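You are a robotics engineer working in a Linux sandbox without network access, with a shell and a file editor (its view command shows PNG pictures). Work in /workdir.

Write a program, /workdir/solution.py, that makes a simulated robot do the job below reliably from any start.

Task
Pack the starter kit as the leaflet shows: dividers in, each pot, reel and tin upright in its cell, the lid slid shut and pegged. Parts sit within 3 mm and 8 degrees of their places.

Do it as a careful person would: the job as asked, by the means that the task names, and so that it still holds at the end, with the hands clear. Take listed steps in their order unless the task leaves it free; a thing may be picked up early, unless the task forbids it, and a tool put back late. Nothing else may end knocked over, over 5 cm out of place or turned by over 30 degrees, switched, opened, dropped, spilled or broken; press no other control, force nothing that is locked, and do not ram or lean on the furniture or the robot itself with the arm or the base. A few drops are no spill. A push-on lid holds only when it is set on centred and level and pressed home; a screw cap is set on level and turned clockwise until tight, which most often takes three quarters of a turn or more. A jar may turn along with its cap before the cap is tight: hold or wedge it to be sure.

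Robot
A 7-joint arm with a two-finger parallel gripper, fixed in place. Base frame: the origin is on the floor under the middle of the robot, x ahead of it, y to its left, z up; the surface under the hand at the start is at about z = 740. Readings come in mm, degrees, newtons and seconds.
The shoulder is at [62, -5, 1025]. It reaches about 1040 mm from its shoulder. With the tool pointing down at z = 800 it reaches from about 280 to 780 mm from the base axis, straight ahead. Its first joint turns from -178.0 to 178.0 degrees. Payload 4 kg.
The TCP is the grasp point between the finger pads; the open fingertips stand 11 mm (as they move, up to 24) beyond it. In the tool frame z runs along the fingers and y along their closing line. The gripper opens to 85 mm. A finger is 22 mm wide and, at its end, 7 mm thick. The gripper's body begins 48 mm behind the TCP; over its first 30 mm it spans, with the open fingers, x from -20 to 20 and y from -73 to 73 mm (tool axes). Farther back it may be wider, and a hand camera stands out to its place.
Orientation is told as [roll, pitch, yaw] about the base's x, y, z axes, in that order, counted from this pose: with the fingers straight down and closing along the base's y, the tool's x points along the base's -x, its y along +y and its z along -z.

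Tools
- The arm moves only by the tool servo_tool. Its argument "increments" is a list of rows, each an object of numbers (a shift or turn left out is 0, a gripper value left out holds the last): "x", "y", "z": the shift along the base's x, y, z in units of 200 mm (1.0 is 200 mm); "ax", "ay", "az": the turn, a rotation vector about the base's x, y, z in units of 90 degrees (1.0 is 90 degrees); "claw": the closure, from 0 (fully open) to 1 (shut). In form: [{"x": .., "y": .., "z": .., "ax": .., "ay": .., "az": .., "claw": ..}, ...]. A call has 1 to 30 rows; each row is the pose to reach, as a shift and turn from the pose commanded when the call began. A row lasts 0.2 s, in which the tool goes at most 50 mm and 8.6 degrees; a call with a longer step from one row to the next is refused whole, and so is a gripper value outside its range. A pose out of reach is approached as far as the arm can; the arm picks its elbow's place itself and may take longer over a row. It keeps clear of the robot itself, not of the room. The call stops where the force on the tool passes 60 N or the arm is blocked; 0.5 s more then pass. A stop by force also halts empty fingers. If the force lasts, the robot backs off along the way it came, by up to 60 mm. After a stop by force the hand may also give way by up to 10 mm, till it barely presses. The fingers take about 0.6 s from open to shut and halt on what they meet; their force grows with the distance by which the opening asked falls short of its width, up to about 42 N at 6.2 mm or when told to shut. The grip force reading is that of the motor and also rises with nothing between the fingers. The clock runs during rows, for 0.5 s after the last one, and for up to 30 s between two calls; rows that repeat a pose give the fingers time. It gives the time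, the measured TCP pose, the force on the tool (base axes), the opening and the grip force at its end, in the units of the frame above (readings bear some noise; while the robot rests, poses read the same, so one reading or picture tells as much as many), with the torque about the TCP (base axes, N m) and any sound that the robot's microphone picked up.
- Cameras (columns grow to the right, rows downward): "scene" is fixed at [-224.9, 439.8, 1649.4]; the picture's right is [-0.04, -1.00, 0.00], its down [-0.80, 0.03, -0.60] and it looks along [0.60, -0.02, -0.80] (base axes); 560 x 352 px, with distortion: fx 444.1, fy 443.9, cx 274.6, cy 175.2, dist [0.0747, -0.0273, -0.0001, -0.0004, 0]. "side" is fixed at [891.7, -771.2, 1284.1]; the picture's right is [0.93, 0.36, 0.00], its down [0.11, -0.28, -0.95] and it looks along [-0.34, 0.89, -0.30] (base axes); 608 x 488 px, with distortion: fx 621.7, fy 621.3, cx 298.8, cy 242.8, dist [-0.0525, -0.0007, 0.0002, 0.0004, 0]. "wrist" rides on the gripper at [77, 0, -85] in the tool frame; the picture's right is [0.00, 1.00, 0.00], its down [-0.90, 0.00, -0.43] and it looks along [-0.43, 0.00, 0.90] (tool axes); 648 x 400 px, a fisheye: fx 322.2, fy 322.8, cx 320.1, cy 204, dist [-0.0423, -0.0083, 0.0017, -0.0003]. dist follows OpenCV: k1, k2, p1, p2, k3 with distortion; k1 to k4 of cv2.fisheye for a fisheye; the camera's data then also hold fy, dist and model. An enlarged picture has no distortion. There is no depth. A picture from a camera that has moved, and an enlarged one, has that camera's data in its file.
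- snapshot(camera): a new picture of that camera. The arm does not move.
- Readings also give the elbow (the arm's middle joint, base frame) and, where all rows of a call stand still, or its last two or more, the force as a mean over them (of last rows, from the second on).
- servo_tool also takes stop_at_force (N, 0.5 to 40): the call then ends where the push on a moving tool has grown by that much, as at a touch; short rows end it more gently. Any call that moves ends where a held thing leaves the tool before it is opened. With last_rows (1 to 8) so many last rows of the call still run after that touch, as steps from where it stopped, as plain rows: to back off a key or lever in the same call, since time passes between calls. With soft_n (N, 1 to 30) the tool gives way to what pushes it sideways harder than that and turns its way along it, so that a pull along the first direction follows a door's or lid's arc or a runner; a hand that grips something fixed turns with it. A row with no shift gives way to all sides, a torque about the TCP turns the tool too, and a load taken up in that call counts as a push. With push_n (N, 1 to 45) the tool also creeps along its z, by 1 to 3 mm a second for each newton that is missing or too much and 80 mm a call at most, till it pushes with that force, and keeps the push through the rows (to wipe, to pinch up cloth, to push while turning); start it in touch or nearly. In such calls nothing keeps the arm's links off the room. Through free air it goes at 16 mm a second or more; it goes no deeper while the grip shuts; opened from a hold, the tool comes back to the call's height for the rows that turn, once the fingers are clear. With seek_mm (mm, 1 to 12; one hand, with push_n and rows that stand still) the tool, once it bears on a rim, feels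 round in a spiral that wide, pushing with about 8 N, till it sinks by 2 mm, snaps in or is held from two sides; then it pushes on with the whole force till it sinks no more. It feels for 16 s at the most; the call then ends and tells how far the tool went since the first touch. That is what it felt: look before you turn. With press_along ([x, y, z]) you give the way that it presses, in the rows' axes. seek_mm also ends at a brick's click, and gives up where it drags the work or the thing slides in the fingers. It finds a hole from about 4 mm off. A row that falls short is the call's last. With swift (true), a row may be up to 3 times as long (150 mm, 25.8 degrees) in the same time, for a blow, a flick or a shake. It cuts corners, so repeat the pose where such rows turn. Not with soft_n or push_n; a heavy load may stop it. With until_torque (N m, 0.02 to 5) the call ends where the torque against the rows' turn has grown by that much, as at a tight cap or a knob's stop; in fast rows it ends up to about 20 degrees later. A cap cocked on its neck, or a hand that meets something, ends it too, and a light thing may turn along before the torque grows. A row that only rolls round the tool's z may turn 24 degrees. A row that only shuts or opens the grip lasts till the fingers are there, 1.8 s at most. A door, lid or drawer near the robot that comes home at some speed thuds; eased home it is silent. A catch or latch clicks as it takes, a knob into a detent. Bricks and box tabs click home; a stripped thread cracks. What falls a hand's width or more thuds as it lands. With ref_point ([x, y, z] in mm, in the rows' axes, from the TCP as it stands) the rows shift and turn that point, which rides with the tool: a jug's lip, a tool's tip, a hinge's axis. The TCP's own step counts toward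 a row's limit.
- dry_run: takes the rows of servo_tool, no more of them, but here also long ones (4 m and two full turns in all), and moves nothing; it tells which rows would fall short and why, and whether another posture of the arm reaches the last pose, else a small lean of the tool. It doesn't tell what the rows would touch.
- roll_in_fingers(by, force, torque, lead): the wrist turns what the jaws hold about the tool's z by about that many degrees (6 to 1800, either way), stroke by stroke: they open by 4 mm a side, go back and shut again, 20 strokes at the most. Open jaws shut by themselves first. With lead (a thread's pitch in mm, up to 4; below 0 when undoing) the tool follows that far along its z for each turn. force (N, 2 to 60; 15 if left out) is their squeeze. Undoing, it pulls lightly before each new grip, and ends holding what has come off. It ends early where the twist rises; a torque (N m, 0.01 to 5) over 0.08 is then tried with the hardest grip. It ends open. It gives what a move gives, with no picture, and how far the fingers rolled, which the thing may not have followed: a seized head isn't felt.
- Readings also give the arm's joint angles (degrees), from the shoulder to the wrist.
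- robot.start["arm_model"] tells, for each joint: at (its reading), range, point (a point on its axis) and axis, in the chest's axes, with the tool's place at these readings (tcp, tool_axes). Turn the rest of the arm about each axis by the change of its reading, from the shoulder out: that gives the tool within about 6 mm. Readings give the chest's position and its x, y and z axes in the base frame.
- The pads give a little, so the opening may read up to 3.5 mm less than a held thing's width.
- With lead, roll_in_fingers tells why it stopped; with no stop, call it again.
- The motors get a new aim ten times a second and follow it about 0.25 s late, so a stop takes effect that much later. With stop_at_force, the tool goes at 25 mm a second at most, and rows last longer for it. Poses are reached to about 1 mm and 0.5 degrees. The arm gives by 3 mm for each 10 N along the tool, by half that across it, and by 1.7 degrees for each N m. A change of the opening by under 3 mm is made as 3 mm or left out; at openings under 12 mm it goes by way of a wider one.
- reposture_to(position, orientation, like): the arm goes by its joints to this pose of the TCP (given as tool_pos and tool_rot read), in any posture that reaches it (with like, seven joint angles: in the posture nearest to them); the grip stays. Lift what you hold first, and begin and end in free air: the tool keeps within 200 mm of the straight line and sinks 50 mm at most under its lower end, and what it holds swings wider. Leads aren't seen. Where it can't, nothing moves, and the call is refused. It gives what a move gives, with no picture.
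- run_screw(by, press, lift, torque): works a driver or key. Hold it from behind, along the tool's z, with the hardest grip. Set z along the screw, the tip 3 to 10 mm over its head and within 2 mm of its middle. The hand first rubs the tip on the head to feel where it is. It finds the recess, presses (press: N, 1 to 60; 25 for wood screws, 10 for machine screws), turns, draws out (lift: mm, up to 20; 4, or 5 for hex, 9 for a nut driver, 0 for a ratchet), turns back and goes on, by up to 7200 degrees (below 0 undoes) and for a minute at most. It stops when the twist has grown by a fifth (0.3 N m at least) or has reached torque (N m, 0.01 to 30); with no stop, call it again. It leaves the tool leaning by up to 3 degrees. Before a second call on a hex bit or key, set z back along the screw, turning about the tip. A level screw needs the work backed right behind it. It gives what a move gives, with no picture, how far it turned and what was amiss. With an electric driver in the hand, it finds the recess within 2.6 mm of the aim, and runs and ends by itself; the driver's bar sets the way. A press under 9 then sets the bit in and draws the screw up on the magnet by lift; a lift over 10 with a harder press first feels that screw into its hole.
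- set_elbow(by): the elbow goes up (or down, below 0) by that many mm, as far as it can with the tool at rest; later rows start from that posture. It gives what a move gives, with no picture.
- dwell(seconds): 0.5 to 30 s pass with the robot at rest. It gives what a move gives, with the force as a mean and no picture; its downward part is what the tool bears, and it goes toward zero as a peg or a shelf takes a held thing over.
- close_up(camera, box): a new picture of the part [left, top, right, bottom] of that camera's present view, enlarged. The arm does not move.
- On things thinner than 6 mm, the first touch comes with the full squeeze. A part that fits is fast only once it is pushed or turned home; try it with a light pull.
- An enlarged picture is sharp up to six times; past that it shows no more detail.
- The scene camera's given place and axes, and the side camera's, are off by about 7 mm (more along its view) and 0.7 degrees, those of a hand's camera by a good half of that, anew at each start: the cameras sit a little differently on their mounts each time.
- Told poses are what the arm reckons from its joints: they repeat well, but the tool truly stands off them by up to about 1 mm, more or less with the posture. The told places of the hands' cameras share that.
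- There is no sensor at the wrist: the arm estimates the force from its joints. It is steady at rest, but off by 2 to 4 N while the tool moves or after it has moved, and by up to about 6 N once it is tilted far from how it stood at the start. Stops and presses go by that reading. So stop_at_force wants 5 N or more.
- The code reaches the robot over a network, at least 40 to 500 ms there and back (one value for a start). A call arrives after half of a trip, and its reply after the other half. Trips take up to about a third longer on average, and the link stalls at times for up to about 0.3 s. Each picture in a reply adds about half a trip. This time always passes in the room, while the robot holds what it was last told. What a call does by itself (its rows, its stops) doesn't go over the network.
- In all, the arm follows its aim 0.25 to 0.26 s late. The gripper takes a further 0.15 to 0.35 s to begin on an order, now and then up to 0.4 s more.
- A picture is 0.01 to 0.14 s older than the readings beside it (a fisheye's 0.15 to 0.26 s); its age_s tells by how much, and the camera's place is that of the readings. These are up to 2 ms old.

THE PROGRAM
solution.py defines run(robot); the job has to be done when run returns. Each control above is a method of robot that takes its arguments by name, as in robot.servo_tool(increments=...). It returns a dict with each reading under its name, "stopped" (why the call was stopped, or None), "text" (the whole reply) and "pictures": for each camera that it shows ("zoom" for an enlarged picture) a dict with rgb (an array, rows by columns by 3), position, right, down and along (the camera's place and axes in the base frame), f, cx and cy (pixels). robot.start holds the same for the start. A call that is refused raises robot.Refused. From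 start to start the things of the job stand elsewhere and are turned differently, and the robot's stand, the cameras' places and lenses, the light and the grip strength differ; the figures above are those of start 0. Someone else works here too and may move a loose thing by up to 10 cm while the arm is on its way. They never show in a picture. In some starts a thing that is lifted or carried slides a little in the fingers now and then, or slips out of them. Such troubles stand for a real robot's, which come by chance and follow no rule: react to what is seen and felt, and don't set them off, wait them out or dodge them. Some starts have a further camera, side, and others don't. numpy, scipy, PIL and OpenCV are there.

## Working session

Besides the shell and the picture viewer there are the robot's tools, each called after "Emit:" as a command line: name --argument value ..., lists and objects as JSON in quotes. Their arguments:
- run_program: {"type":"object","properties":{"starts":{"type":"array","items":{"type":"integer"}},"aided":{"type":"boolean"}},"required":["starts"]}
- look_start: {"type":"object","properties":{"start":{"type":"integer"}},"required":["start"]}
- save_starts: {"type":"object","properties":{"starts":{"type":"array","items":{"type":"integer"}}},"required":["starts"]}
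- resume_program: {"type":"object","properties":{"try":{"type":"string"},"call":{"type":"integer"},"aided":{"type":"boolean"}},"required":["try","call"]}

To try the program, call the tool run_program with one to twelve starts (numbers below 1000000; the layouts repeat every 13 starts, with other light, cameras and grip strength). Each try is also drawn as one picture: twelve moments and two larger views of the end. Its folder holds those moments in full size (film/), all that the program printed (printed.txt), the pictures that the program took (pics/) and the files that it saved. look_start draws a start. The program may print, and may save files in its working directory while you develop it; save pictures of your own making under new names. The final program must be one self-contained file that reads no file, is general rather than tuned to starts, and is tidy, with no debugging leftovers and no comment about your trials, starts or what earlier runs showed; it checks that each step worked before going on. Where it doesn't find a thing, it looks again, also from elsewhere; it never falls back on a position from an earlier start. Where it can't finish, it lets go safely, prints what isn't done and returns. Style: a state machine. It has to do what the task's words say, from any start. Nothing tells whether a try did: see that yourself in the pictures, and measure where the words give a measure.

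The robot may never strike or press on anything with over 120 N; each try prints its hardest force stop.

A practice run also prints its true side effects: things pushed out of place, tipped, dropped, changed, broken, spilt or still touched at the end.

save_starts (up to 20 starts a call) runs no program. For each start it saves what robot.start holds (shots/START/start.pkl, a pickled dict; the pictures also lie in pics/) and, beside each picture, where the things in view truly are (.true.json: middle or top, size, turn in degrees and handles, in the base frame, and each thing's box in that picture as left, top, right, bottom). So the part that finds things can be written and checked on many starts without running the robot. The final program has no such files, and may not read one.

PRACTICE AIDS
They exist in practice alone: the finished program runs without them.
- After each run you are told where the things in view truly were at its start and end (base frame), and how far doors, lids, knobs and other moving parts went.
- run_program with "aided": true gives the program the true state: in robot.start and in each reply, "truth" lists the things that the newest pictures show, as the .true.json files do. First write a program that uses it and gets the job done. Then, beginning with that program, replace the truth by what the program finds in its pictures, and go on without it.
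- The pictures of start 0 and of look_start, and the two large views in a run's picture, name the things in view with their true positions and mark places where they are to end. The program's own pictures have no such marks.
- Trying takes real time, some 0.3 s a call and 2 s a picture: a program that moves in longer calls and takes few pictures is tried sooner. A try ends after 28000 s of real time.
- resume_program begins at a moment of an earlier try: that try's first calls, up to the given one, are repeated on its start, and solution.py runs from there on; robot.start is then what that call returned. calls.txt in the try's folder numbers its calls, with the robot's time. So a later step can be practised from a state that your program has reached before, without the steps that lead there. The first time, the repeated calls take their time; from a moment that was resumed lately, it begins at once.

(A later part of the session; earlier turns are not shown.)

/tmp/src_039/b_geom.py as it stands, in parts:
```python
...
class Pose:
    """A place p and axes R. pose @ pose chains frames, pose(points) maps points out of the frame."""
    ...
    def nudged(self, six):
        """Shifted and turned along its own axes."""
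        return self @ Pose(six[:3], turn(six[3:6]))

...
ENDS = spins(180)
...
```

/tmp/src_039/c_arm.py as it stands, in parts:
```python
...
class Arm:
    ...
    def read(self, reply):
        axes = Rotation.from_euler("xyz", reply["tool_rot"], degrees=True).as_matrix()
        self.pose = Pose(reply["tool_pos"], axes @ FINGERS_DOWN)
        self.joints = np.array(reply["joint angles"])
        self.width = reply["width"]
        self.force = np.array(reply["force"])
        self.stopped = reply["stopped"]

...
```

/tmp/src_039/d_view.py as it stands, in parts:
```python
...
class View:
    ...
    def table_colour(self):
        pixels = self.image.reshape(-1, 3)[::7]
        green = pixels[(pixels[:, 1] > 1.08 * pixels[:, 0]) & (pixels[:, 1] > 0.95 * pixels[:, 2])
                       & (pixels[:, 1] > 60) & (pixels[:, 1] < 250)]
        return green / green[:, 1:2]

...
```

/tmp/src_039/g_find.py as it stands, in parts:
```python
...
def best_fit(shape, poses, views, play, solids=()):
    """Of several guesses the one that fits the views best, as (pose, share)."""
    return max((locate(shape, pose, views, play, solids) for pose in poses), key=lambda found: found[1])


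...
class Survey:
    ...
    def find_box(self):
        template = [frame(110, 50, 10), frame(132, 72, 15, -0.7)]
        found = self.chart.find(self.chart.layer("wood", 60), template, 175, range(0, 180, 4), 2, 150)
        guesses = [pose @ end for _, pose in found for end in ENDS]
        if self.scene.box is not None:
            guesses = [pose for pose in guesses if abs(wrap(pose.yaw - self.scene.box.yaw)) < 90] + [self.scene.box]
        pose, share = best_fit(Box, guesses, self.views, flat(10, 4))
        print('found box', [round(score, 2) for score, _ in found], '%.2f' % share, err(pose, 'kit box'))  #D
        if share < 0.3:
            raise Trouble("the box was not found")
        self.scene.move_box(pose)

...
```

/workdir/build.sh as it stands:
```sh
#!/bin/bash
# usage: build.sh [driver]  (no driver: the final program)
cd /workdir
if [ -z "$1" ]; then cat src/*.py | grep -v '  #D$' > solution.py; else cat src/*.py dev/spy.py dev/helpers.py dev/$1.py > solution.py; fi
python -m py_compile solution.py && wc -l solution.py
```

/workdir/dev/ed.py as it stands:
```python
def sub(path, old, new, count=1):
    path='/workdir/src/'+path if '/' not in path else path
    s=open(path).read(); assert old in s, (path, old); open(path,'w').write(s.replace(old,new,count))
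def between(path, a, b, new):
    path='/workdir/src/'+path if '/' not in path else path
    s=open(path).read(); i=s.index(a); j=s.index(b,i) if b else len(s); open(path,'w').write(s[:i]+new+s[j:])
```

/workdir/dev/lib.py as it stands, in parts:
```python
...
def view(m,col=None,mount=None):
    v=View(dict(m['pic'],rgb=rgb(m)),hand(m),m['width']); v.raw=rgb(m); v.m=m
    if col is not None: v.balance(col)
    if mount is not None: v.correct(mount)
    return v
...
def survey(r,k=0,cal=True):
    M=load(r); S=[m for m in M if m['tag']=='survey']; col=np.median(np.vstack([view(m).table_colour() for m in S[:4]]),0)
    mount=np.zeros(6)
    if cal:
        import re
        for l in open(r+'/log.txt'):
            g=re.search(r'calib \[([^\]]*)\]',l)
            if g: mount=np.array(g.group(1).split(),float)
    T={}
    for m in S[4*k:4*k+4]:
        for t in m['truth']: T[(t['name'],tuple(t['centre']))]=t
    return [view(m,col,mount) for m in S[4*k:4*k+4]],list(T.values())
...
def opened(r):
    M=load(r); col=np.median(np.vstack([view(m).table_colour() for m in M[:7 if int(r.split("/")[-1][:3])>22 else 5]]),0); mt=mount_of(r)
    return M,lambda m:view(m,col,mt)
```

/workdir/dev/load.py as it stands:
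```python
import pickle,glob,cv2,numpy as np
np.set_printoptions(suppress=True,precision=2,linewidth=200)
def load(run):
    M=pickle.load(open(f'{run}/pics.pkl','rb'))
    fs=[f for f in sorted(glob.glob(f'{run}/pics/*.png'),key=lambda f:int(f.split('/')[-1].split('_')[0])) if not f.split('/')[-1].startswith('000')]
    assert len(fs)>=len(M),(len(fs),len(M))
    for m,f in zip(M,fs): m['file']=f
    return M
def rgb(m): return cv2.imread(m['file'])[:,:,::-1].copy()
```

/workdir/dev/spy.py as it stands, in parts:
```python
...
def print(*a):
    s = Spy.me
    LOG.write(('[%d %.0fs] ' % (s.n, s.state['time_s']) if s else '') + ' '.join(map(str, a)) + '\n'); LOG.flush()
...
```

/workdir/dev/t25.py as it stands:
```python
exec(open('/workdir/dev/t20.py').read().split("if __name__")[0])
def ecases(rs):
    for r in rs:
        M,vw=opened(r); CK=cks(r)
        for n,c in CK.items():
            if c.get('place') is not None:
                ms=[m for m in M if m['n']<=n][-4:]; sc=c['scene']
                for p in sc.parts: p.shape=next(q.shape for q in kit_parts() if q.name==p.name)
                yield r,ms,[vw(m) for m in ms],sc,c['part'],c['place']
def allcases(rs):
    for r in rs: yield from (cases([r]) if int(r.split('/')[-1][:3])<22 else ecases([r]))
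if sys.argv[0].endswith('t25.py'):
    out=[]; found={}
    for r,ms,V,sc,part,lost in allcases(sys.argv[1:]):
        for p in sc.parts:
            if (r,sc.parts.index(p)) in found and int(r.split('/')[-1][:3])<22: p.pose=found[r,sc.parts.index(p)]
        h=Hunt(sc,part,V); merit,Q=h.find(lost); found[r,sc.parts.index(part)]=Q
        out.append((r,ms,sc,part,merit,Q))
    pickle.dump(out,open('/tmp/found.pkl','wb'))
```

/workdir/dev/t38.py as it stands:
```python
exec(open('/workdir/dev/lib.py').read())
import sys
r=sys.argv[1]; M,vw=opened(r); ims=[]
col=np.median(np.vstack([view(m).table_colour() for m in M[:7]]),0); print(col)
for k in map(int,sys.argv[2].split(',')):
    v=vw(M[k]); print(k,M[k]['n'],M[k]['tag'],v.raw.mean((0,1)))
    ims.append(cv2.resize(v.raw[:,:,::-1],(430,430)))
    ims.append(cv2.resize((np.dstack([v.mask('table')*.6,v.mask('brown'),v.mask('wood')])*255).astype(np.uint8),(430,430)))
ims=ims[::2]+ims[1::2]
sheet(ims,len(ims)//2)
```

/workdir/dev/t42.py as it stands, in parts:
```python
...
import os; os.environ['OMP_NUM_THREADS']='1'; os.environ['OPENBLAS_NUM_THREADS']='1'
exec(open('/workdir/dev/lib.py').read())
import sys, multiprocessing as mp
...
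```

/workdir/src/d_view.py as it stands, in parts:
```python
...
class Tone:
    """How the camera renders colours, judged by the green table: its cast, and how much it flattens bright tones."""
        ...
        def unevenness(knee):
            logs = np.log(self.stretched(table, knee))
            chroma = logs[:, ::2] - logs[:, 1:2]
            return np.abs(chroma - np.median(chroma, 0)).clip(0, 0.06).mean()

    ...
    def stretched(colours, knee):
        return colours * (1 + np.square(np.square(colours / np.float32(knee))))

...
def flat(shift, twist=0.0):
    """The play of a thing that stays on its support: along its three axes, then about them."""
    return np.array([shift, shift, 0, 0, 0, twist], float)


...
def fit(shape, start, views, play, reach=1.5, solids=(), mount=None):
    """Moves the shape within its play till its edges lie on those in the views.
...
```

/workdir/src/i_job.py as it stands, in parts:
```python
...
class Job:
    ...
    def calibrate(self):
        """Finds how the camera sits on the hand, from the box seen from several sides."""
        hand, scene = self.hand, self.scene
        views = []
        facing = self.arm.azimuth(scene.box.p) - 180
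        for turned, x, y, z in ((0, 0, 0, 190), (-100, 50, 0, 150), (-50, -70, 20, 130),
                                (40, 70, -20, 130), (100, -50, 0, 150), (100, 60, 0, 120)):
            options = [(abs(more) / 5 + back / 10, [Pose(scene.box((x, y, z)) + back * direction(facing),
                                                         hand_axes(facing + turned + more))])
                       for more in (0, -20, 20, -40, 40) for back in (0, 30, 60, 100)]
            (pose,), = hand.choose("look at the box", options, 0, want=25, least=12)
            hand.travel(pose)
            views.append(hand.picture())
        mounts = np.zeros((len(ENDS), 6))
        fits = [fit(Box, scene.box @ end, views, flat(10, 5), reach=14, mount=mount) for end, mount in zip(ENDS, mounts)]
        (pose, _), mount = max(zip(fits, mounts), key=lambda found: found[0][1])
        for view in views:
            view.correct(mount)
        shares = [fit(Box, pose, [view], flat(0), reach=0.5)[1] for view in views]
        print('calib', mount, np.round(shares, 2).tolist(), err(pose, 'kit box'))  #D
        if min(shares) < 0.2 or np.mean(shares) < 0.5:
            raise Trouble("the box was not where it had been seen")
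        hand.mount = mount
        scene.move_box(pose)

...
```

```bash
cd /workdir && python - <<'EOF'
s=open('dev/lib.py').read()
s=s.replace("""col=np.median(np.vstack([view(m).table_colour() for m in S[:4]]),0)""","col=Tone([view(m) for m in S[:4]])")
s=s.replace("""col=np.median(np.vstack([view(m).table_colour() for m in M[:7 if int(r.split("/")[-1][:3])>22 else 5]]),0)""","""col=Tone([view(m) for m in M[:7 if int(r.split("/")[-1][:3])>22 else 5]])""")
open('dev/lib.py','w').write(s)
s=open('dev/t38.py').read()
s=s.replace("col=np.median(np.vstack([view(m).table_colour() for m in M[:7]]),0); print(col)","col=Tone([view(m) for m in M[:7]]); print(vars(col))")
open('dev/t38.py','w').write(s)
EOF
cat dev/t38.py; python dev/t38.py runs/039_start325 2,3,9; time python dev/t42.py 1 325 313 324 301
```

```text
exec(open('/workdir/dev/lib.py').read())
import sys
r=sys.argv[1]; M,vw=opened(r); ims=[]
col=Tone([view(m) for m in M[:7]]); print(vars(col))
for k in map(int,sys.argv[2].split(',')):
    v=vw(M[k]); print(k,M[k]['n'],M[k]['tag'],v.raw.mean((0,1)))
    ims.append(cv2.resize(v.raw[:,:,::-1],(430,430)))
    ims.append(cv2.resize((np.dstack([v.mask('table')*.6,v.mask('brown'),v.mask('wood')])*255).astype(np.uint8),(430,430)))
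ims=ims[::2]+ims[1::2]
sheet(ims,len(ims)//2)
{'knee': 315, 'cast': array([0.83, 1.  , 0.92], dtype=float32), 'true_cast': array([0.76, 1.  , 0.88], dtype=float32)}
2 10  [117.78 128.72 112.28]
3 12  [145.46 161.34 144.04]
9 25  [141.82 151.75 132.08]
wood [0.63, 0.7, 0.88, 0.93, 0.94]
box [0.68, 0.74, 1.2, 1.6, 1.64]
area [0.75, 0.75, 0.77, 0.81, 0.82]
brown [0.93, 0.93, 0.93, 0.93, 0.93]
4 starts, 0 bad
real	0m34.663s
user	1m2.242s
sys	0m2.668s
```

View /workdir/v/m.png

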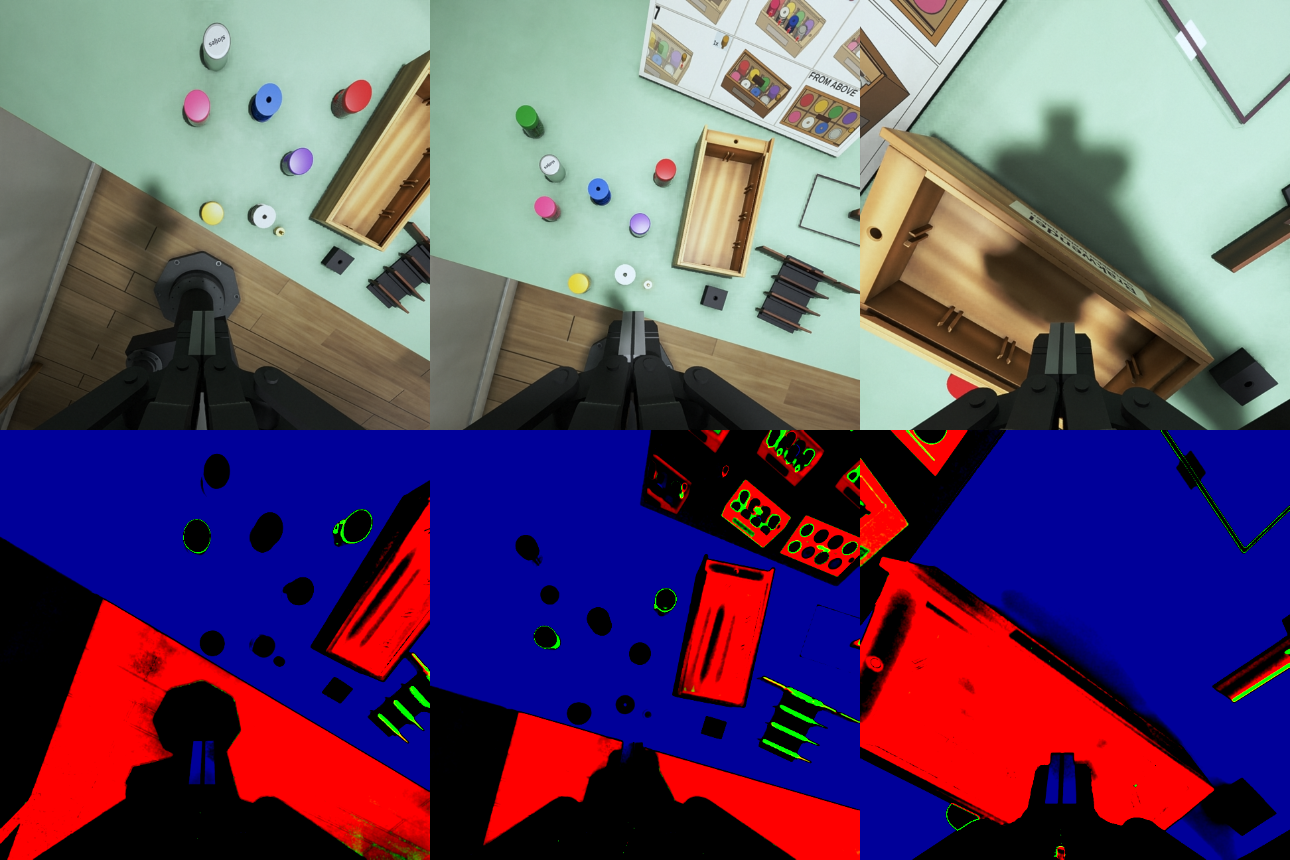

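```bash
cd /workdir && cat > /tmp/e2.py <<'EOF'
exec(open('/workdir/dev/ed.py').read())
sub('g_find.py','''        pose, share = best_fit(Box, guesses, self.views, flat(10, 4))
''','''        pose, _ = best_fit(Box, guesses, self.views, flat(10, 4))
        pose, share = best_fit(Box, [pose.nudged([x, 0, 0, 0, 0, 0]) for x in (-13, 0, 13)], self.views, flat(6, 2))
''')
sub('i_job.py','''        mounts = np.zeros((len(ENDS), 6))
        fits = [fit(Box, scene.box @ end, views, flat(10, 5), reach=14, mount=mount) for end, mount in zip(ENDS, mounts)]
''','''        guesses = [scene.box @ end for end in [*ENDS, Pose(-13 * X), Pose(13 * X)]]
        mounts = np.zeros((len(guesses), 6))
        fits = [fit(Box, guess, views, flat(10, 5), reach=14, mount=mount) for guess, mount in zip(guesses, mounts)]
''')
EOF
python /tmp/e2.py; grep -n "def nudged" -A6 src/b_geom.py; time python dev/t42.py 1
```

```text
70:    def nudged(self, six):
71-        """Shifted and turned along its own axes."""
72-        return self @ Pose(six[:3], turn(six[3:6]))
73-
74-    @property
75-    def yaw(self):
76-        return heading(self.R[:, 0])
wood [0.63, 0.85, 0.91, 0.95, 0.96]
box [0.61, 0.81, 1.08, 2.2, 2.46]
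area [0.75, 0.78, 0.83, 0.91, 0.95]
brown [0.89, 0.91, 0.93, 0.94, 0.94]
35 starts, 0 bad
real	4m41.442s
user	8m37.832s
sys	0m18.665s
```

```bash
cd /workdir && time python dev/t42.py 1.5
```

```text
start77 {'wood': 0.37, 'box': 1.7, 'area': 1.0} ['leaflet [-16. 615.]', 'yellow pot 427', 'no rack']
start78 {'wood': 0.39, 'box': 192.84, 'area': 1.1, 'brown': 0.0} ['box 193', 'leaflet [-15. 706.]', 'brown 0.00']
start85 {'wood': 0.41, 'box': 0.77, 'area': 1.13, 'brown': 0.0} ['leaflet [359. 613.]', 'yellow pot 578', 'clasp tin 409', 'brown 0.00']
start87 {'wood': 0.36, 'box': 2.53, 'area': 1.23, 'brown': 0.0} ['leaflet [-57. 737.]', 'yellow pot 437', 'brown 0.00']
start88 {'wood': 0.35, 'box': 193.54, 'area': 1.16} ['box 194', 'leaflet [ 50. 633.]', 'red pot 444', 'peg 309', 'no rack']
start89 {'wood': 0.34, 'box': 0.8, 'area': 1.2} ['leaflet [-97. 726.]', 'no rack']
start74 {'wood': 0.42, 'box': 1.92, 'area': 1.11, 'brown': 0.0} ['yellow pot 449', 'brown 0.00']
start301 {'wood': 0.42, 'box': 1.55, 'area': 1.03, 'brown': 0.02} ['yellow pot 483', 'brown 0.02']
start305 {'wood': 0.49, 'box': 1.7, 'area': 0.98, 'brown': 0.02} ['leaflet [177. 608.]', 'green pot 487', 'yellow pot 252', 'clasp tin 554', 'blue reel 573', 'brown 0.02']
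start307 {'wood': 0.44, 'box': 191.89, 'area': 0.97} ['box 192', 'leaflet [-43. 639.]', 'yellow pot 438', 'peg 96', 'no rack']
start308 {'wood': 0.21, 'box': 0.83, 'area': 1.2} ['leaflet [-33. 704.]', 'yellow pot 444', 'clasp tin 112', 'no rack']
start313 {'wood': 0.24, 'box': 192.51, 'area': 1.0} ['box 193', 'leaflet [-13. 688.]', 'yellow pot 319', 'clasp tin 460', 'white reel 251', 'no rack']
start315 {'wood': 0.45, 'box': 2.19, 'area': 1.26, 'brown': 0.0} ['yellow pot 224', 'brown 0.00']
start316 {'wood': 0.4, 'box': 1.26, 'area': 1.19, 'brown': 0.0} ['leaflet [-45. 719.]', 'yellow pot 314', 'brown 0.00']
start320 {'wood': 0.31, 'box': 192.0, 'area': 1.06} ['box 192', 'leaflet [ 10. 627.]', 'yellow pot 448', 'peg 252', 'no rack']
start321 {'wood': 0.46, 'box': 1.04, 'area': 1.18, 'brown': 0.0} ['leaflet [-54. 699.]', 'brown 0.00']
start322 {'wood': 0.41, 'box': 1.02, 'area': 1.1, 'brown': 0.01} ['leaflet [ 36. 619.]', 'red pot 455', 'peg 374', 'brown 0.01']
start325 {'wood': 0.24, 'box': 192.59, 'area': 1.12} ['box 193', 'leaflet [ 22. 686.]', 'yellow pot 389', 'clasp tin 510', 'blue reel 429', 'white reel 389', 'no rack']
start326 {'wood': 0.25, 'box': 192.18, 'area': 1.13} ['box 192', 'leaflet [-44. 715.]', 'yellow pot 430']
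wood [0.21, 0.27, 0.46, 0.93, 0.96]
box [0.69, 0.81, 1.35, 192.38, 193.54]
area [0.75, 0.82, 0.98, 1.19, 1.26]
brown [0.0, 0.0, 0.91, 0.93, 0.94]
35 starts, 19 bad
real	4m18.844s
user	8m5.004s
sys	0m17.111s
```

```bash
cd /workdir && cat > dev/t43.py <<'EOF'
import os; os.environ['OMP_NUM_THREADS']='1'; os.environ['OPENBLAS_NUM_THREADS']='1'
exec(open('/workdir/dev/lib.py').read())
import sys, multiprocessing as mp
cv2.setNumThreads(0)
def boost(x,B):
    if B==1: return x
    W=262.; v=x/W; l=v/(1-np.minimum(v,.985)**4)**.25*B
    return (W*.95*l/(1+l**4)**.25).clip(0,255).round().astype(np.uint8)
def one(r):
    try: M=load(r)
    except Exception: return
    M=M[:7]
    if len(M)<7 or M[0]['time_s']>40 or M[0]['pic']['f']>360: return
    out=[]
    for B in (1,1.25,1.5):
        V=[view(m) for m in M]
        for v in V: v.image=boost(v.raw,B).astype(np.float32)
        t=Tone(V)
        px=np.vstack([cv2.resize(v.image,(81,81),interpolation=cv2.INTER_AREA).reshape(-1,3) for v in V]); R,G,Bl=px.T
        tb=px[(G>1.04*R)&(G>.95*Bl)&(G>60)&(G<250)]
        out.append((np.percentile(tb[:,1],[50,90]),t.knee,t.true_cast[::2]))
    return r[14:],out
R={}
for r in sorted(_g.glob('runs/0[2-9]*')):
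    if int(r[5:8])>22: R.setdefault(r.split('start')[1],r)
with mp.Pool(2) as p: O=[o for o in p.map(one,list(R.values()),1) if o]
for r,o in sorted(O,key=lambda o:o[1][0][0][0])[::2]: print(r.ljust(4),' | '.join('%3d %3d k%3d %.2f %.2f'%(*a,b,*c) for a,b,c in o))
EOF
python dev/t43.py
```

```text
82   137 155 k270 0.85 0.72 | 159 177 k270 0.85 0.71 | 183 199 k270 0.85 0.70
302  140 170 k400 0.77 0.77 | 161 190 k335 0.77 0.76 | 185 211 k305 0.77 0.76
323  150 190 k355 0.81 0.76 | 172 208 k305 0.80 0.76 | 195 224 k290 0.80 0.76
303  152 182 k330 0.73 0.84 | 173 200 k280 0.71 0.83 | 195 219 k285 0.73 0.84
304  153 182 k320 0.76 0.81 | 175 201 k280 0.75 0.80 | 198 219 k275 0.75 0.80
309  155 200 k315 0.73 0.86 | 176 215 k270 0.72 0.85 | 198 229 k340 0.79 0.91
312  156 178 k305 0.78 0.77 | 178 198 k270 0.76 0.76 | 200 217 k280 0.78 0.78
318  157 184 k310 0.74 0.82 | 179 202 k275 0.73 0.81 | 201 220 k275 0.74 0.82
307  167 188 k290 0.81 0.82 | 188 206 k270 0.81 0.82 | 209 223 k400 0.88 0.89
311  168 197 k320 0.78 0.73 | 189 212 k270 0.76 0.71 | 210 227 k295 0.80 0.76
74   177 202 k340 0.77 0.80 | 197 216 k270 0.75 0.78 | 216 230 k400 0.85 0.87
78   180 203 k350 0.79 0.79 | 199 217 k280 0.77 0.77 | 218 230 k400 0.86 0.87
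315  183 212 k345 0.79 0.85 | 201 223 k280 0.77 0.85 | 220 234 k400 0.87 0.92
301  185 220 k345 0.76 0.76 | 204 229 k270 0.73 0.74 | 221 238 k400 0.85 0.85
77   190 214 k270 0.84 0.73 | 206 224 k370 0.90 0.82 | 212 227 k400 0.90 0.83
326  200 227 k310 0.73 0.80 | 215 232 k400 0.82 0.88 | 229 240 k400 0.87 0.91
325  202 217 k315 0.76 0.88 | 215 225 k400 0.84 0.93 | 230 236 k400 0.88 0.95
313  221 242 k350 0.79 0.81 | 230 241 k400 0.87 0.89 | 237 244 k400 0.91 0.92
```

```bash
cd /workdir && cat > /tmp/e3.py <<'EOF'
exec(open('/workdir/dev/ed.py').read())
between('d_view.py','        def unevenness(knee):','        self.cast, self.true_cast','''        def misfit(knee):
            """The table is as green in the light as in the shade, and about as green as it is known to be."""
            logs = np.log(self.stretched(table, knee))
            chroma = (logs[:, 1:2] - logs[:, ::2]) / 0.235
            usual = np.median(chroma, 0)
            return np.abs((chroma - usual) / usual.mean()).clip(0, 0.25).mean() + 0.3 * (usual.mean() - 1) ** 2

        self.knee = min(range(220, 401, 5), key=misfit)
''')
EOF
python /tmp/e3.py; python dev/t43.py
```

```text
82   137 155 k260 0.85 0.71 | 159 177 k270 0.85 0.71 | 183 199 k270 0.85 0.70
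302  140 170 k400 0.77 0.77 | 161 190 k345 0.78 0.77 | 185 211 k315 0.77 0.76
323  150 190 k345 0.80 0.76 | 172 208 k300 0.80 0.75 | 195 224 k285 0.79 0.75
303  152 182 k320 0.73 0.84 | 173 200 k290 0.72 0.83 | 195 219 k270 0.71 0.83
304  153 182 k315 0.76 0.81 | 175 201 k280 0.75 0.80 | 198 219 k270 0.75 0.80
309  155 200 k305 0.73 0.86 | 176 215 k265 0.71 0.85 | 198 229 k250 0.71 0.86
312  156 178 k305 0.78 0.77 | 178 198 k280 0.77 0.76 | 200 217 k270 0.77 0.77
318  157 184 k310 0.74 0.82 | 179 202 k280 0.73 0.81 | 201 220 k265 0.73 0.81
307  167 188 k260 0.79 0.80 | 188 206 k240 0.78 0.79 | 209 223 k235 0.79 0.80
311  168 197 k335 0.78 0.74 | 189 212 k290 0.78 0.73 | 210 227 k280 0.79 0.74
74   177 202 k330 0.77 0.80 | 197 216 k275 0.75 0.78 | 216 230 k265 0.77 0.80
78   180 203 k335 0.78 0.78 | 199 217 k280 0.77 0.77 | 218 230 k265 0.79 0.79
315  183 212 k310 0.77 0.84 | 201 223 k255 0.75 0.83 | 220 234 k230 0.75 0.84
301  185 220 k360 0.77 0.77 | 204 229 k295 0.76 0.76 | 221 238 k285 0.79 0.79
77   190 214 k255 0.83 0.72 | 206 224 k245 0.84 0.73 | 212 227 k255 0.84 0.74
326  200 227 k315 0.74 0.81 | 215 232 k275 0.74 0.82 | 229 240 k235 0.75 0.83
325  202 217 k270 0.72 0.86 | 215 225 k240 0.72 0.86 | 230 236 k220 0.76 0.89
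313  221 242 k320 0.77 0.79 | 230 241 k255 0.78 0.80 | 237 244 k220 0.81 0.82
```

```bash
cd /workdir && python dev/t42.py 1.5; python dev/t42.py 1
```

```text
start77 {'wood': 0.64, 'box': 1.7, 'area': 0.81, 'brown': 0.94} ['clasp tin 306', 'white reel 321']
start88 {'wood': 0.48, 'box': 2.32, 'area': 0.91, 'brown': 0.93} ['peg 319']
start313 {'wood': 0.43, 'box': 0.78, 'area': 0.74, 'brown': 0.91} ['yellow pot 344']
start325 {'wood': 0.38, 'box': 0.81, 'area': 0.79} ['green pot 355', 'yellow pot 383']
wood [0.38, 0.61, 0.86, 0.93, 0.95]
box [0.69, 0.8, 1.1, 2.23, 2.53]
area [0.74, 0.78, 0.83, 0.91, 0.95]
brown [0.88, 0.91, 0.92, 0.94, 0.94]
35 starts, 4 bad
wood [0.65, 0.83, 0.91, 0.94, 0.95]
box [0.61, 0.81, 1.08, 2.2, 2.46]
area [0.75, 0.78, 0.83, 0.91, 0.95]
brown [0.89, 0.91, 0.93, 0.94, 0.94]
35 starts, 0 bad
```

```bash
cd /workdir && cat dev/t32.py | head -60; cat src/g_hunt.py
```

```text
import os; os.environ['OMP_NUM_THREADS']='1'; os.environ['OPENBLAS_NUM_THREADS']='1'
exec(open('/workdir/dev/t25.py').read().split("if sys.argv")[0])
import multiprocessing as mp
cv2.setNumThreads(0)
def one(a):
    r,ks=a; out=[]; found={}
    for k,(r,ms,V,sc,part,lost) in enumerate(allcases([r])):
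        if ks and k not in ks: continue
        old=int(r.split('/')[-1][:3])<22
        for p in sc.parts:
            if old and (r,sc.parts.index(p)) in found: p.pose=found[r,sc.parts.index(p)]
        t0=time.time(); h=Hunt(sc,part,V); merit,Q=h.find(lost); found[r,sc.parts.index(part)]=Q
        c=Q(part.shape.centre) if not isinstance(part.shape,(Lid,Peg)) else Q(Z*(12 if isinstance(part.shape,Lid) else 16))
        nm={'peg':'locking','lid':'sliding'}.get(part.name,part.name.split()[0])
        ts=[t for t in ms[-1]['truth'] if nm in t['name']]; t=min(ts,key=lambda t:np.linalg.norm(c-t['centre']))
        out.append('%s:%d %-6s m %.2f %s tilt %3.0f true %3d %s %.0fs'%(r[5:],k,part.name[:6],merit,'box' if sc.in_box(c) else '   ',angle_between(Q.R[:,2],Z),t['tilt'],(c-t['centre']).round(0),time.time()-t0)+' sh %.2f col %.2f seen %.1f'%h.dbg)
    return out
jobs=[]
for a in sys.argv[1:]:
    r,_,ks=a.partition(':')
    for d in sorted(_g.glob('runs/'+r)): jobs+=[(d,[int(k)]) for k in ks.split(',')] if ks else [(d,None)]
with mp.Pool(os.cpu_count()) as p:
    for o in p.map(one,jobs,1): print('\n'.join(o))


# ---------------------------------------------------------------- finding a part that has fallen

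QUARTER_TURNS = Rotation.create_group("O")
LOOK_ALIKES = {"red": ("red", "pink"), "pink": ("red", "pink"), "brass": ("yellow", "green"), "brown": (*HUES, "white", "brown")}


def turned_about(shape, pose, rotation):
    """The pose, turned about the part's centre by a rotation in the base frame."""
    return Pose(pose(shape.centre), rotation @ pose.R) @ Pose(-shape.centre)


def turned_over(shape, pose):
    return turned_about(shape, pose, turn(180 * pose.R[:, 0]))


def lowest(shape, pose):
    """The height of the part's lowest point."""
    return min(body.placed(pose).lowest() for body in shape.bulk)


def level_play(shape, pose, shift, twist):
    """The play of a part that stays on its level support; None if it is aslant."""
    upward = np.abs(pose.R[2]) > 0.998
    if upward.any():
        return np.r_[shift * ~upward, twist * upward * (not upward[2] or not isinstance(shape, Round))]


def roughness(views, pose, skin, solids):
    """How much more speckled than the whole picture the views are on these patches of a part at this pose."""
    values, normals = [2.0], unit(skin[:, 3:]) @ pose.R.T
    for view in views:
        points = pose(skin[:, :3])
        points = points[((unit(view.camera.p - points) * normals).sum(1) > 0.5) & view.sees(points, solids)]
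        grey = np.log(view.image.mean(2) + 20)
        detail = cv2.blur(np.abs(cv2.GaussianBlur(grey, (0, 0), 0.8) - cv2.GaussianBlur(grey, (0, 0), 2)), (3, 3))
        values += list(detail[tuple(view.project(points).round().astype(int).T[::-1])] / np.median(detail))
    return float(np.mean(values))


class Hunt:
    """Finds a part that may lie any way: first by its coloured silhouette in several views, then by its edges."""

    def __init__(self, scene, part, views):
        self.scene, self.views, self.home = scene, views, part.home
        self.shape = shape = part.shape
        self.mirrors = isinstance(shape, Pot) and shape.is_tin
        self.skin = np.vstack([body.skin() for body in shape.solids or shape.bulk]) - [*shape.centre, 0, 0, 0]
        spread = (self.skin[:, :3] ** 2).max(0)
        self.turns = np.degrees(1 / np.sqrt(spread.sum() - spread))  # about each axis: what moves its ends by 1 mm
        others = [(other.shape.colour, body.placed(other.pose)) for other in scene.parts
                  if other is not part and other.pose is not None for body in other.shape.solids or other.shape.bulk]
        self.solids = scene.walls() + [body for _, body in others]
        alike = [body for colour, body in others if colour in LOOK_ALIKES.get(shape.colour, [shape.colour])]
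        if scene.leaflet is not None:
            alike += [body.placed(scene.leaflet) for body in LEAFLET]
        if part is scene.peg and scene.lid.pose is not None:
            alike.append(Column(7.5, 1, scene.lid.pose @ Pose(Lid.RING)))
        self.gains = [self.gain(view, part, alike) for view in views]

    def gain(self, view, part, alike):
        """A picture of how much each pixel speaks for the part being there, or against it."""
        scene, colour = self.scene, self.shape.colour
        box, walls = view.cover([Box.OUTSIDE.placed(scene.box)], 5), view.cover(scene.walls())
        things = view.cover(scene.things([part]), 5)
        floor = view.cover([Box.OUTSIDE.placed(scene.box)]) > walls
        gain, likely = view.mask(colour.replace("white", "grey")), 0.45 * view.mask("other")
        if colour in BEADS:
            gain = np.where(floor, view.mask("pale " + colour), gain)
        if colour == "white":
            gain = gain * (1 - things * view.mask("dark"))
        if colour == "brown":
            likely, grey = 0.8 * view.mask("dark"), view.image.mean(2)
            if floor.any():
                gain = gain * (1 - floor * ramp(grey / np.percentile(grey[floor], 75), 0.65, 0.9))
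        gain = np.maximum.reduce([gain, likely * (1 - box) * (1 - things), 0.3 * view.cover(self.solids, 1)]) - 0.4
        gain = np.where(view.cover(alike, 2), gain.clip(-0.1, 0), gain)
        gain *= (1 - view.cover(view.fingers, 3)) * scene.table.shows_in(view)
        return cv2.GaussianBlur(np.pad(gain[2:-2, 2:-2], 2), (0, 0), 1.5)

    def lookups(self, points, pictures):
        for view, picture in zip(self.views, pictures):
            index = np.rint(view.project(points)).clip(0, len(picture) - 1).astype(int)
            yield view, picture[index[..., 1], index[..., 0]]

    def seeds(self, middle, span, step):
        """The points round the middle that have the part's colour in the views that see them."""
        steps = np.arange(-span / 2, span / 2, step)
        points = np.stack(np.meshgrid(middle[0] + steps, middle[1] + steps, TABLE + np.arange(2, 105, step)), -1)
        points = points.reshape(-1, 3)
        points = points[self.scene.table.inside[self.scene.table.cells(points)]]
        gains = np.array([gain for _, gain in self.lookups(points, self.gains)])
        return points[((gains > 0.1).sum(0) >= 2) & (gains.sum(0) > 0.2 * (gains != 0).sum(0))]

    def scores(self, centres, axes):
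        """For each guess: the coloured area within its silhouettes less the rest, and their whole area."""
        points, normals = self.skin[:, :3] @ axes.swapaxes(1, 2) + centres[:, None], unit(self.skin[:, 3:])
        score = area = 0
        for view, gain in self.lookups(points, self.gains):
            sight = unit(view.camera.p - centres)
            facing = np.maximum((sight[:, None] @ axes)[:, 0] @ normals.T, 0)
            shown = facing * np.linalg.norm(self.skin[:, 3:], axis=1) / len(self.views)
            if self.mirrors:  # where it mirrors the table it has no colour of its own
                shown *= ramp(2 * facing * (axes[:, 2] @ normals.T) - sight[:, 2:], -0.1, 0.3)
            score, area = score + (shown * gain).sum(1), area + shown.sum(1)
        return score - 20 * np.maximum(TABLE - 1 - points[..., 2].min(1), 0), area

    def guesses(self, middle, span, step):
        """Likely poses round the middle. What one round has explained doesn't count in the next."""
        gains, poses = self.gains, []
        for _ in range(3):
            found = self.climb(self.seeds(middle, span, step))
            bodies = [body.placed(pose) for pose in found[:1] for body in self.shape.solids or self.shape.bulk]
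            self.gains = [np.where(view.cover(bodies, 2), gain.clip(max=-0.1), gain)
                          for view, gain in zip(self.views, self.gains)]
            poses += found
        self.gains = gains
        return poses

    def climb(self, seeds, count=4000):
        """Tries many poses at the seeds and improves the best of them. Returns those that differ."""
        if not len(seeds):
            return []
        random = np.random.default_rng(0)
        centres = seeds[random.integers(len(seeds), size=count)]
        axes = (Rotation.from_rotvec(np.outer(random.uniform(0, 2 * np.pi, count), Z))
                * Rotation.from_rotvec(random.normal(size=(count, 3)) * 0.4 * random.random((count, 1)))
                * QUARTER_TURNS[random.integers(len(QUARTER_TURNS), size=count)]).as_matrix()
        scores, _ = self.scores(centres, axes)
        for kept, size in zip(np.geomspace(150, 24, 28).astype(int), np.geomspace(12, 0.6, 28)):
            best = np.argsort(-scores)[:kept]
            steps = random.normal(size=(kept, 12, 6)) * size * (random.random((kept, 12, 6)) < 0.5)
            steps[:, 0] = 0
            centres = (centres[best, None] + steps[..., :3] @ axes[best].swapaxes(1, 2)).reshape(-1, 3)
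            twists = Rotation.from_rotvec(steps[..., 3:].reshape(-1, 3) * self.turns, degrees=True)
            axes = np.repeat(axes[best], 12, 0) @ twists.as_matrix()
            scores, _ = self.scores(centres, axes)
            best = scores.reshape(kept, 12).argmax(1) + 12 * np.arange(kept)
            centres, axes, scores = centres[best], axes[best], scores[best]
        poses = []
        for index in np.argsort(-scores):
            pose = Pose(centres[index], axes[index]) @ Pose(-self.shape.centre)
            if all(self.apart(pose, other) > 3 for other in poses):
                poses.append(pose)
        return poses[:3]

    def apart(self, a, b):
        """How far the part's surface at one pose lies from the part at the other, at most."""
        points = b.inv()(a(self.skin[:, :3] + self.shape.centre))
        return np.abs(np.min([body.distance(points) for body in self.shape.solids or self.shape.bulk], 0)).max()

    def squared(self, pose):
        """Poses like this one in which the part stands or lies level."""
        shape = self.shape
        if isinstance(shape, Divider):
            downs = [Y * np.copysign(1, -pose.R[2, 1]), Z * np.copysign(1, -pose.R[2, 2])]
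            return [turned_about(shape, pose, swing(pose.R @ down, -Z)) for down in downs]
        if isinstance(shape, Lid):
            return [turned_about(shape, pose, swing(pose.R[:, 2], Z))]
        turns = [np.eye(3)] + [turn(yaw * Z) @ turn(90 * Y) for yaw in range(0, 180, 20)]
        poses = [Pose(pose(shape.centre), axes) @ Pose(-shape.centre) for axes in turns]
        return poses + [turned_over(shape, pose) for pose in (poses if isinstance(shape, Peg) else poses[:1])]

    def outlined(self, pose):
        """The clear lid, turned about its knob till its outline lies on the dark lines in the views. Either end."""
        pose, = self.squared(pose)
        turns = Rotation.from_euler("xyz", list(itertools.product(range(-39, 40, 3), range(-39, 40, 3), range(-12, 13, 2))),
                                    degrees=True).as_matrix()
        rim = np.array([(114, 53, 0)] * np.array([(x, y, 0) for x in np.linspace(-1, 1, 13) for y in np.linspace(-1, 1, 7)
                                                  if max(abs(x), abs(y)) == 1])) + 3 * Z - Lid.centre
        points = pose(rim @ turns.swapaxes(1, 2) + Lid.centre)
        lines = [cv2.GaussianBlur(view.mask("line") * (1 - view.cover(view.fingers, 3)), (0, 0), 3) for view in self.views]
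        score = sum(np.sqrt(line.clip(0, 0.3)).sum(1) for _, line in self.lookups(points, lines))
        best = Pose(pose(Lid.centre), pose.R @ turns[score.argmax()]) @ Pose(-Lid.centre)
        return [best @ end for end in ENDS]

    def in_box(self):
        """The ways in which the part may sit in the box."""
        if isinstance(self.shape, Lid):
            return [self.scene.box @ level((x, 0, Box.LEDGE)) for x in range(0, 220, 12)]
        if not isinstance(self.shape, Pot):
            return [self.scene.box @ self.home]
        cells = [self.scene.box @ pot.home for pot in self.scene.pots if not pot.packed]
        return [cell @ level(Pot.centre, yaw) @ Pose(R=turn(tip * Y)) @ Pose(-Pot.centre)
                for cell in cells for yaw, tip in ((0, 0), (0, 90), (90, 90), (0, 180))]

    def fitted(self, pose, play, bonus=0.0):
        """The pose fitted to the edges, after its merit: the share of its edges plus that of its colour."""
        shape = self.shape.over_wood() if isinstance(self.shape, Divider) else self.shape
        if np.count_nonzero(play) < 5:
            pose = search(shape, pose, self.views, play, self.solids)
        pose, share = fit(shape, pose, self.views, play, 1.5 if np.count_nonzero(play) < 5 else 3, self.solids)
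        colour = np.divide(*self.scores(pose(shape.centre)[None], pose.R[None]))[0]
        surface = pose(self.skin[::4, :3] + shape.centre)
        seen = sum(view.sees(surface, self.solids).mean() for view in self.views)
        pose.dbg = share, colour, seen  #D
        return (share * ramp(colour, -0.06, 0.1) + colour + bonus) * min(1, seen), pose

    def resting(self, pose):
        """Fits a level pose; near the table or the floor of the box it is taken to rest there."""
        gap = lowest(self.shape, pose) - self.scene.ground(pose(self.shape.centre))
        play = level_play(self.shape, pose, 6, 6 * self.turns.clip(0, 2))
        if -9 < gap < 9:
            return self.fitted(pose.raised(-gap), play, 0.12)
        return self.fitted(pose, np.r_[6, 6, 6, play[3:]], 0.06)

    def likeness(self, pose):
        """How well the marks that tell the part's sides apart agree with this pose."""
        shape = self.shape
        if isinstance(shape, Lid):
            return ring_share(pose, self.views)
        if isinstance(shape, Divider):
            heights = np.array([19, 22, 25]) if shape.notches else np.array([3, 6, 9])
            notches = [(x + beside, side, z, 0, side, np.sign(z - 14) / 2) for x in shape.notches or [0]
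                       for beside in np.arange(-3, 3.1, 0.5) for z in heights for side in (-2, 2)]
            return roughness(self.views, pose, np.array(notches), self.solids)
        top = pose @ Pose(shape.height * Z)
        facing = [view for view in self.views if unit(view.camera.p - top.p) @ top.R[:, 2] > 0.4]
        if shape.is_tin:
            label = np.vstack([radius * RIM_POINTS for radius in range(2, 13, 2)])
            return amount(facing, "line", top(label), self.solids) - 0.04 * bool(facing)
        if abs(pose.R[2, 2]) > 0.8:
            middle, rim = (amount(facing, shape.colour, top(radius * RIM_POINTS), self.solids) for radius in (12, 17.5))
            return rim - 0.65 * middle  # the cap is wider than the beads
        cap = [[*shape.radius * out + z * Z, *out] for out in RIM_POINTS for z in (33, 35)]
        return -roughness(self.views, pose, np.array(cap), self.solids)

    def oriented(self, pose):
        """Of the two poses with this outline, the one that the part is in."""
        shape = self.shape
        if isinstance(shape, Peg):
            return pose
        twin = pose @ (ENDS[1] if isinstance(shape, Lid) else Pose(shape.bulk[0].height * Z, turn(180 * X)))
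        if isinstance(shape, Divider) and abs(pose.R[2, 2]) > 0.8 or isinstance(shape, Pot) and shape.is_reel:
            return max(pose, twin, key=lambda pose: pose.R[2, 2])
        print('likeness %.2f %.2f' % (self.likeness(pose), self.likeness(twin)))  #D
        return max(pose, twin, key=self.likeness)

    def find(self, middle, span=400.0, step=4.0):
        """The best fit round the middle, as (merit, pose)."""
        guesses = self.guesses(middle, span, step)
        if isinstance(self.shape, Lid):
            guesses = [pose for guess in guesses[::3] for pose in self.outlined(guess)]
        found = [self.fitted(guess, 4 * np.r_[1, 1, 1, self.turns]) for guess in guesses]
        poses = [pose for _, best in sorted(found, key=lambda entry: -entry[0])[:2] for pose in self.squared(best)]
        found += [self.resting(pose) for pose in poses + self.in_box()]
        merit, pose = max(found, key=lambda entry: entry[0])
        self.dbg = pose.dbg  #D
        return merit, self.oriented(pose)
```

```bash
cd /workdir && time timeout 560 python dev/t32.py '034_*' '037_*' '038_*' '039_*' 2>&1 | cut -c1-130
```

```text
real	9m20.022s
user	0m0.493s
sys	0m0.139s
```

```bash
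cd /workdir && pkill -f t32.py; ./build.sh drive
```

```text
2626 solution.py
```

Emit:
run_program --starts '[325,313,327,328]' --aided true

```text
start 325: the program ran to its end; ended at 756 s after 355 calls; force stops 0; side effects: none; picture: runs/040_start325/film.png
truly, at the start (base frame, mm): kit box middle [493.0, 476.0, 771.0], turned 50.0 degrees; long divider middle [594.0, 287.0, 759.0], turned -54.0 degrees; short divider middle [507.0, 223.0, 759.0], turned -54.0 degrees; short divider middle [536.0, 244.0, 759.0], turned -54.0 degrees; short divider middle [565.0, 265.0, 759.0], turned -54.0 degrees; red bead pot middle [437.0, 582.0, 760.0], turned -34.0 degrees; yellow bead pot middle [194.0, 477.0, 760.0], turned -61.0 degrees; green bead pot middle [260.0, 786.0, 760.0], turned -126.0 degrees; purple bead pot middle [348.0, 519.0, 760.0], turned 90.0 degrees; pink bead pot middle [209.0, 629.0, 760.0], turned -156.0 degrees; white thread reel middle [279.0, 449.0, 760.0], turned 38.0 degrees; blue thread reel middle [311.0, 610.0, 760.0], turned -22.0 degrees; clasp tin middle [254.0, 692.0, 759.0], turned -173.0 degrees; sliding lid middle [745.0, 323.0, 752.0], turned -46.0 degrees; locking peg middle [308.0, 411.0, 756.0], turned -111.0 degrees; peg block middle [410.0, 325.0, 751.0], turned -45.0 degrees
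truly, at the end (base frame, mm): kit box middle [441.0, 494.0, 771.0], turned -30.0 degrees; long divider middle [435.0, 496.0, 762.0], turned -30.0 degrees; short divider middle [482.0, 469.0, 762.0], turned 60.0 degrees; short divider middle [435.0, 496.0, 762.0], turned 60.0 degrees; short divider middle [389.0, 524.0, 762.0], turned 60.0 degrees; red bead pot middle [380.0, 561.0, 768.0], turned 150.0 degrees; yellow bead pot middle [426.0, 534.0, 768.0], turned -35.0 degrees; green bead pot middle [472.0, 506.0, 768.0], turned -168.0 degrees; purple bead pot middle [519.0, 480.0, 768.0], turned 21.0 degrees; pink bead pot middle [353.0, 515.0, 768.0], turned 159.0 degrees; white thread reel middle [398.0, 487.0, 768.0], turned 12.0 degrees; blue thread reel middle [445.0, 461.0, 768.0], turned -107.0 degrees; clasp tin middle [491.0, 434.0, 767.0], turned 6.0 degrees; sliding lid middle [443.0, 492.0, 804.0], turned -30.0 degrees; locking peg middle [536.0, 437.0, 796.0], turned -148.0 degrees; peg block middle [410.0, 325.0, 751.0], turned -45.0 degrees
packed 14 troubles 1
peak MB 472

start 313: the program ran to its end; ended at 638 s after 310 calls; force stops 0; side effects: none; picture: runs/040_start313/film.png
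truly, at the start (base frame, mm): kit box middle [596.0, 362.0, 771.0], turned -14.0 degrees; long divider middle [744.0, 141.0, 759.0], turned -51.0 degrees; short divider middle [660.0, 73.0, 759.0], turned -51.0 degrees; short divider middle [688.0, 96.0, 759.0], turned -51.0 degrees; short divider middle [716.0, 118.0, 759.0], turned -51.0 degrees; red bead pot middle [263.0, 672.0, 760.0], turned 154.0 degrees; yellow bead pot middle [368.0, 322.0, 760.0], turned -42.0 degrees; green bead pot middle [469.0, 486.0, 760.0], turned 157.0 degrees; purple bead pot middle [396.0, 589.0, 760.0], turned -107.0 degrees; pink bead pot middle [273.0, 470.0, 760.0], turned -94.0 degrees; white thread reel middle [361.0, 764.0, 760.0], turned 138.0 degrees; blue thread reel middle [325.0, 514.0, 760.0], turned 68.0 degrees; clasp tin middle [409.0, 456.0, 759.0], turned -117.0 degrees; sliding lid middle [917.0, 192.0, 752.0], turned 165.0 degrees; locking peg middle [776.0, 10.0, 756.0], turned 116.0 degrees; peg block middle [516.0, 219.0, 751.0], turned -45.0 degrees
truly, at the end (base frame, mm): kit box middle [596.0, 363.0, 771.0], turned -54.0 degrees; long divider middle [593.0, 369.0, 762.0], turned -54.0 degrees; short divider middle [624.0, 325.0, 762.0], turned 36.0 degrees; short divider middle [593.0, 369.0, 762.0], turned 36.0 degrees; short divider middle [561.0, 412.0, 762.0], turned -144.0 degrees; red bead pot middle [566.0, 450.0, 768.0], turned 178.0 degrees; yellow bead pot middle [598.0, 407.0, 768.0], turned -53.0 degrees; green bead pot middle [630.0, 363.0, 768.0], turned 153.0 degrees; purple bead pot middle [662.0, 319.0, 768.0], turned -179.0 degrees; pink bead pot middle [523.0, 419.0, 768.0], turned 152.0 degrees; white thread reel middle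 [555.0, 376.0, 768.0], turned 119.0 degrees; blue thread reel middle [586.0, 331.0, 768.0], turned 14.0 degrees; clasp tin middle [618.0, 287.0, 767.0], turned -126.0 degrees; sliding lid middle [597.0, 361.0, 804.0], turned -54.0 degrees; locking peg middle [661.0, 274.0, 796.0], turned -102.0 degrees; peg block middle [516.0, 219.0, 751.0], turned -45.0 degrees
packed 14 troubles 0
peak MB 613

start 327: the program ran to its end; ended at 890 s after 437 calls; force stops 0; side effects: none; picture: runs/040_start327/film.png
truly, at the start (base frame, mm): kit box middle [504.0, 472.0, 771.0], turned -52.0 degrees; long divider middle [711.0, 220.0, 759.0], turned -48.0 degrees; short divider middle [630.0, 148.0, 759.0], turned -48.0 degrees; short divider middle [657.0, 172.0, 759.0], turned -48.0 degrees; short divider middle [684.0, 196.0, 759.0], turned -48.0 degrees; red bead pot middle [446.0, 715.0, 760.0], turned 54.0 degrees; yellow bead pot middle [299.0, 469.0, 760.0], turned -113.0 degrees; green bead pot middle [512.0, 682.0, 760.0], turned 170.0 degrees; purple bead pot middle [369.0, 406.0, 760.0], turned 104.0 degrees; pink bead pot middle [206.0, 655.0, 760.0], turned -150.0 degrees; white thread reel middle [253.0, 577.0, 760.0], turned 140.0 degrees; blue thread reel middle [311.0, 758.0, 760.0], turned -70.0 degrees; clasp tin middle [314.0, 607.0, 759.0], turned 30.0 degrees; sliding lid middle [799.0, 337.0, 752.0], turned 137.0 degrees; locking peg middle [568.0, 328.0, 756.0], turned -136.0 degrees; peg block middle [481.0, 325.0, 751.0], turned -45.0 degrees
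truly, at the end (base frame, mm): kit box middle [504.0, 472.0, 771.0], turned -52.0 degrees; long divider middle [500.0, 477.0, 762.0], turned -52.0 degrees; short divider middle [533.0, 435.0, 762.0], turned 38.0 degrees; short divider middle [500.0, 478.0, 762.0], turned 38.0 degrees; short divider middle [467.0, 520.0, 762.0], turned -142.0 degrees; red bead pot middle [472.0, 558.0, 768.0], turned 62.0 degrees; yellow bead pot middle [504.0, 515.0, 768.0], turned -102.0 degrees; green bead pot middle [537.0, 473.0, 768.0], turned -174.0 degrees; purple bead pot middle [571.0, 431.0, 768.0], turned -125.0 degrees; pink bead pot middle [429.0, 523.0, 768.0], turned 112.0 degrees; white thread reel middle [462.0, 481.0, 768.0], turned 112.0 degrees; blue thread reel middle [495.0, 439.0, 768.0], turned -132.0 degrees; clasp tin middle [529.0, 397.0, 767.0], turned -6.0 degrees; sliding lid middle [505.0, 470.0, 804.0], turned -52.0 degrees; locking peg middle [572.0, 385.0, 796.0], turned -121.0 degrees; peg block middle [481.0, 325.0, 751.0], turned -45.0 degrees
packed 14 troubles 4
peak MB 526

start 328: the program ran to its end; ended at 698 s after 310 calls; force stops 0; side effects: none; picture: runs/040_start328/film.png
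truly, at the start (base frame, mm): kit box middle [437.0, 300.0, 771.0], turned 135.0 degrees; long divider middle [586.0, 110.0, 759.0], turned -73.0 degrees; short divider middle [482.0, 79.0, 759.0], turned -73.0 degrees; short divider middle [517.0, 89.0, 759.0], turned -73.0 degrees; short divider middle [551.0, 100.0, 759.0], turned -73.0 degrees; red bead pot middle [142.0, 395.0, 760.0], turned -45.0 degrees; yellow bead pot middle [598.0, 385.0, 760.0], turned 55.0 degrees; green bead pot middle [97.0, 622.0, 760.0], turned 61.0 degrees; purple bead pot middle [264.0, 490.0, 760.0], turned -39.0 degrees; pink bead pot middle [223.0, 401.0, 760.0], turned 128.0 degrees; white thread reel middle [290.0, 554.0, 760.0], turned -20.0 degrees; blue thread reel middle [455.0, 520.0, 760.0], turned 49.0 degrees; clasp tin middle [257.0, 325.0, 759.0], turned 48.0 degrees; sliding lid middle [784.0, 154.0, 752.0], turned 125.0 degrees; locking peg middle [646.0, 325.0, 756.0], turned -54.0 degrees; peg block middle [410.0, 184.0, 751.0], turned -45.0 degrees
truly, at the end (base frame, mm): kit box middle [436.0, 301.0, 771.0], turned 135.0 degrees; long divider middle [441.0, 296.0, 762.0], turned -45.0 degrees; short divider middle [441.0, 297.0, 762.0], turned -135.0 degrees; short divider middle [479.0, 258.0, 762.0], turned -135.0 degrees; short divider middle [402.0, 335.0, 762.0], turned 45.0 degrees; red bead pot middle [479.0, 221.0, 768.0], turned -14.0 degrees; yellow bead pot middle [442.0, 259.0, 768.0], turned 62.0 degrees; green bead pot middle [402.0, 297.0, 768.0], turned 36.0 degrees; purple bead pot middle [365.0, 334.0, 768.0], turned -115.0 degrees; pink bead pot middle [518.0, 259.0, 768.0], turned -156.0 degrees; white thread reel middle [477.0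, 296.0, 768.0], turned -68.0 degrees; blue thread reel middle [439.0, 334.0, 768.0], turned 14.0 degrees; clasp tin middle [402.0, 372.0, 767.0], turned -92.0 degrees; sliding lid middle [435.0, 303.0, 804.0], turned 135.0 degrees; locking peg middle [358.0, 379.0, 796.0], turned 165.0 degrees; peg block middle [410.0, 184.0, 751.0], turned -45.0 degrees
packed 14 troubles 1
peak MB 609
```

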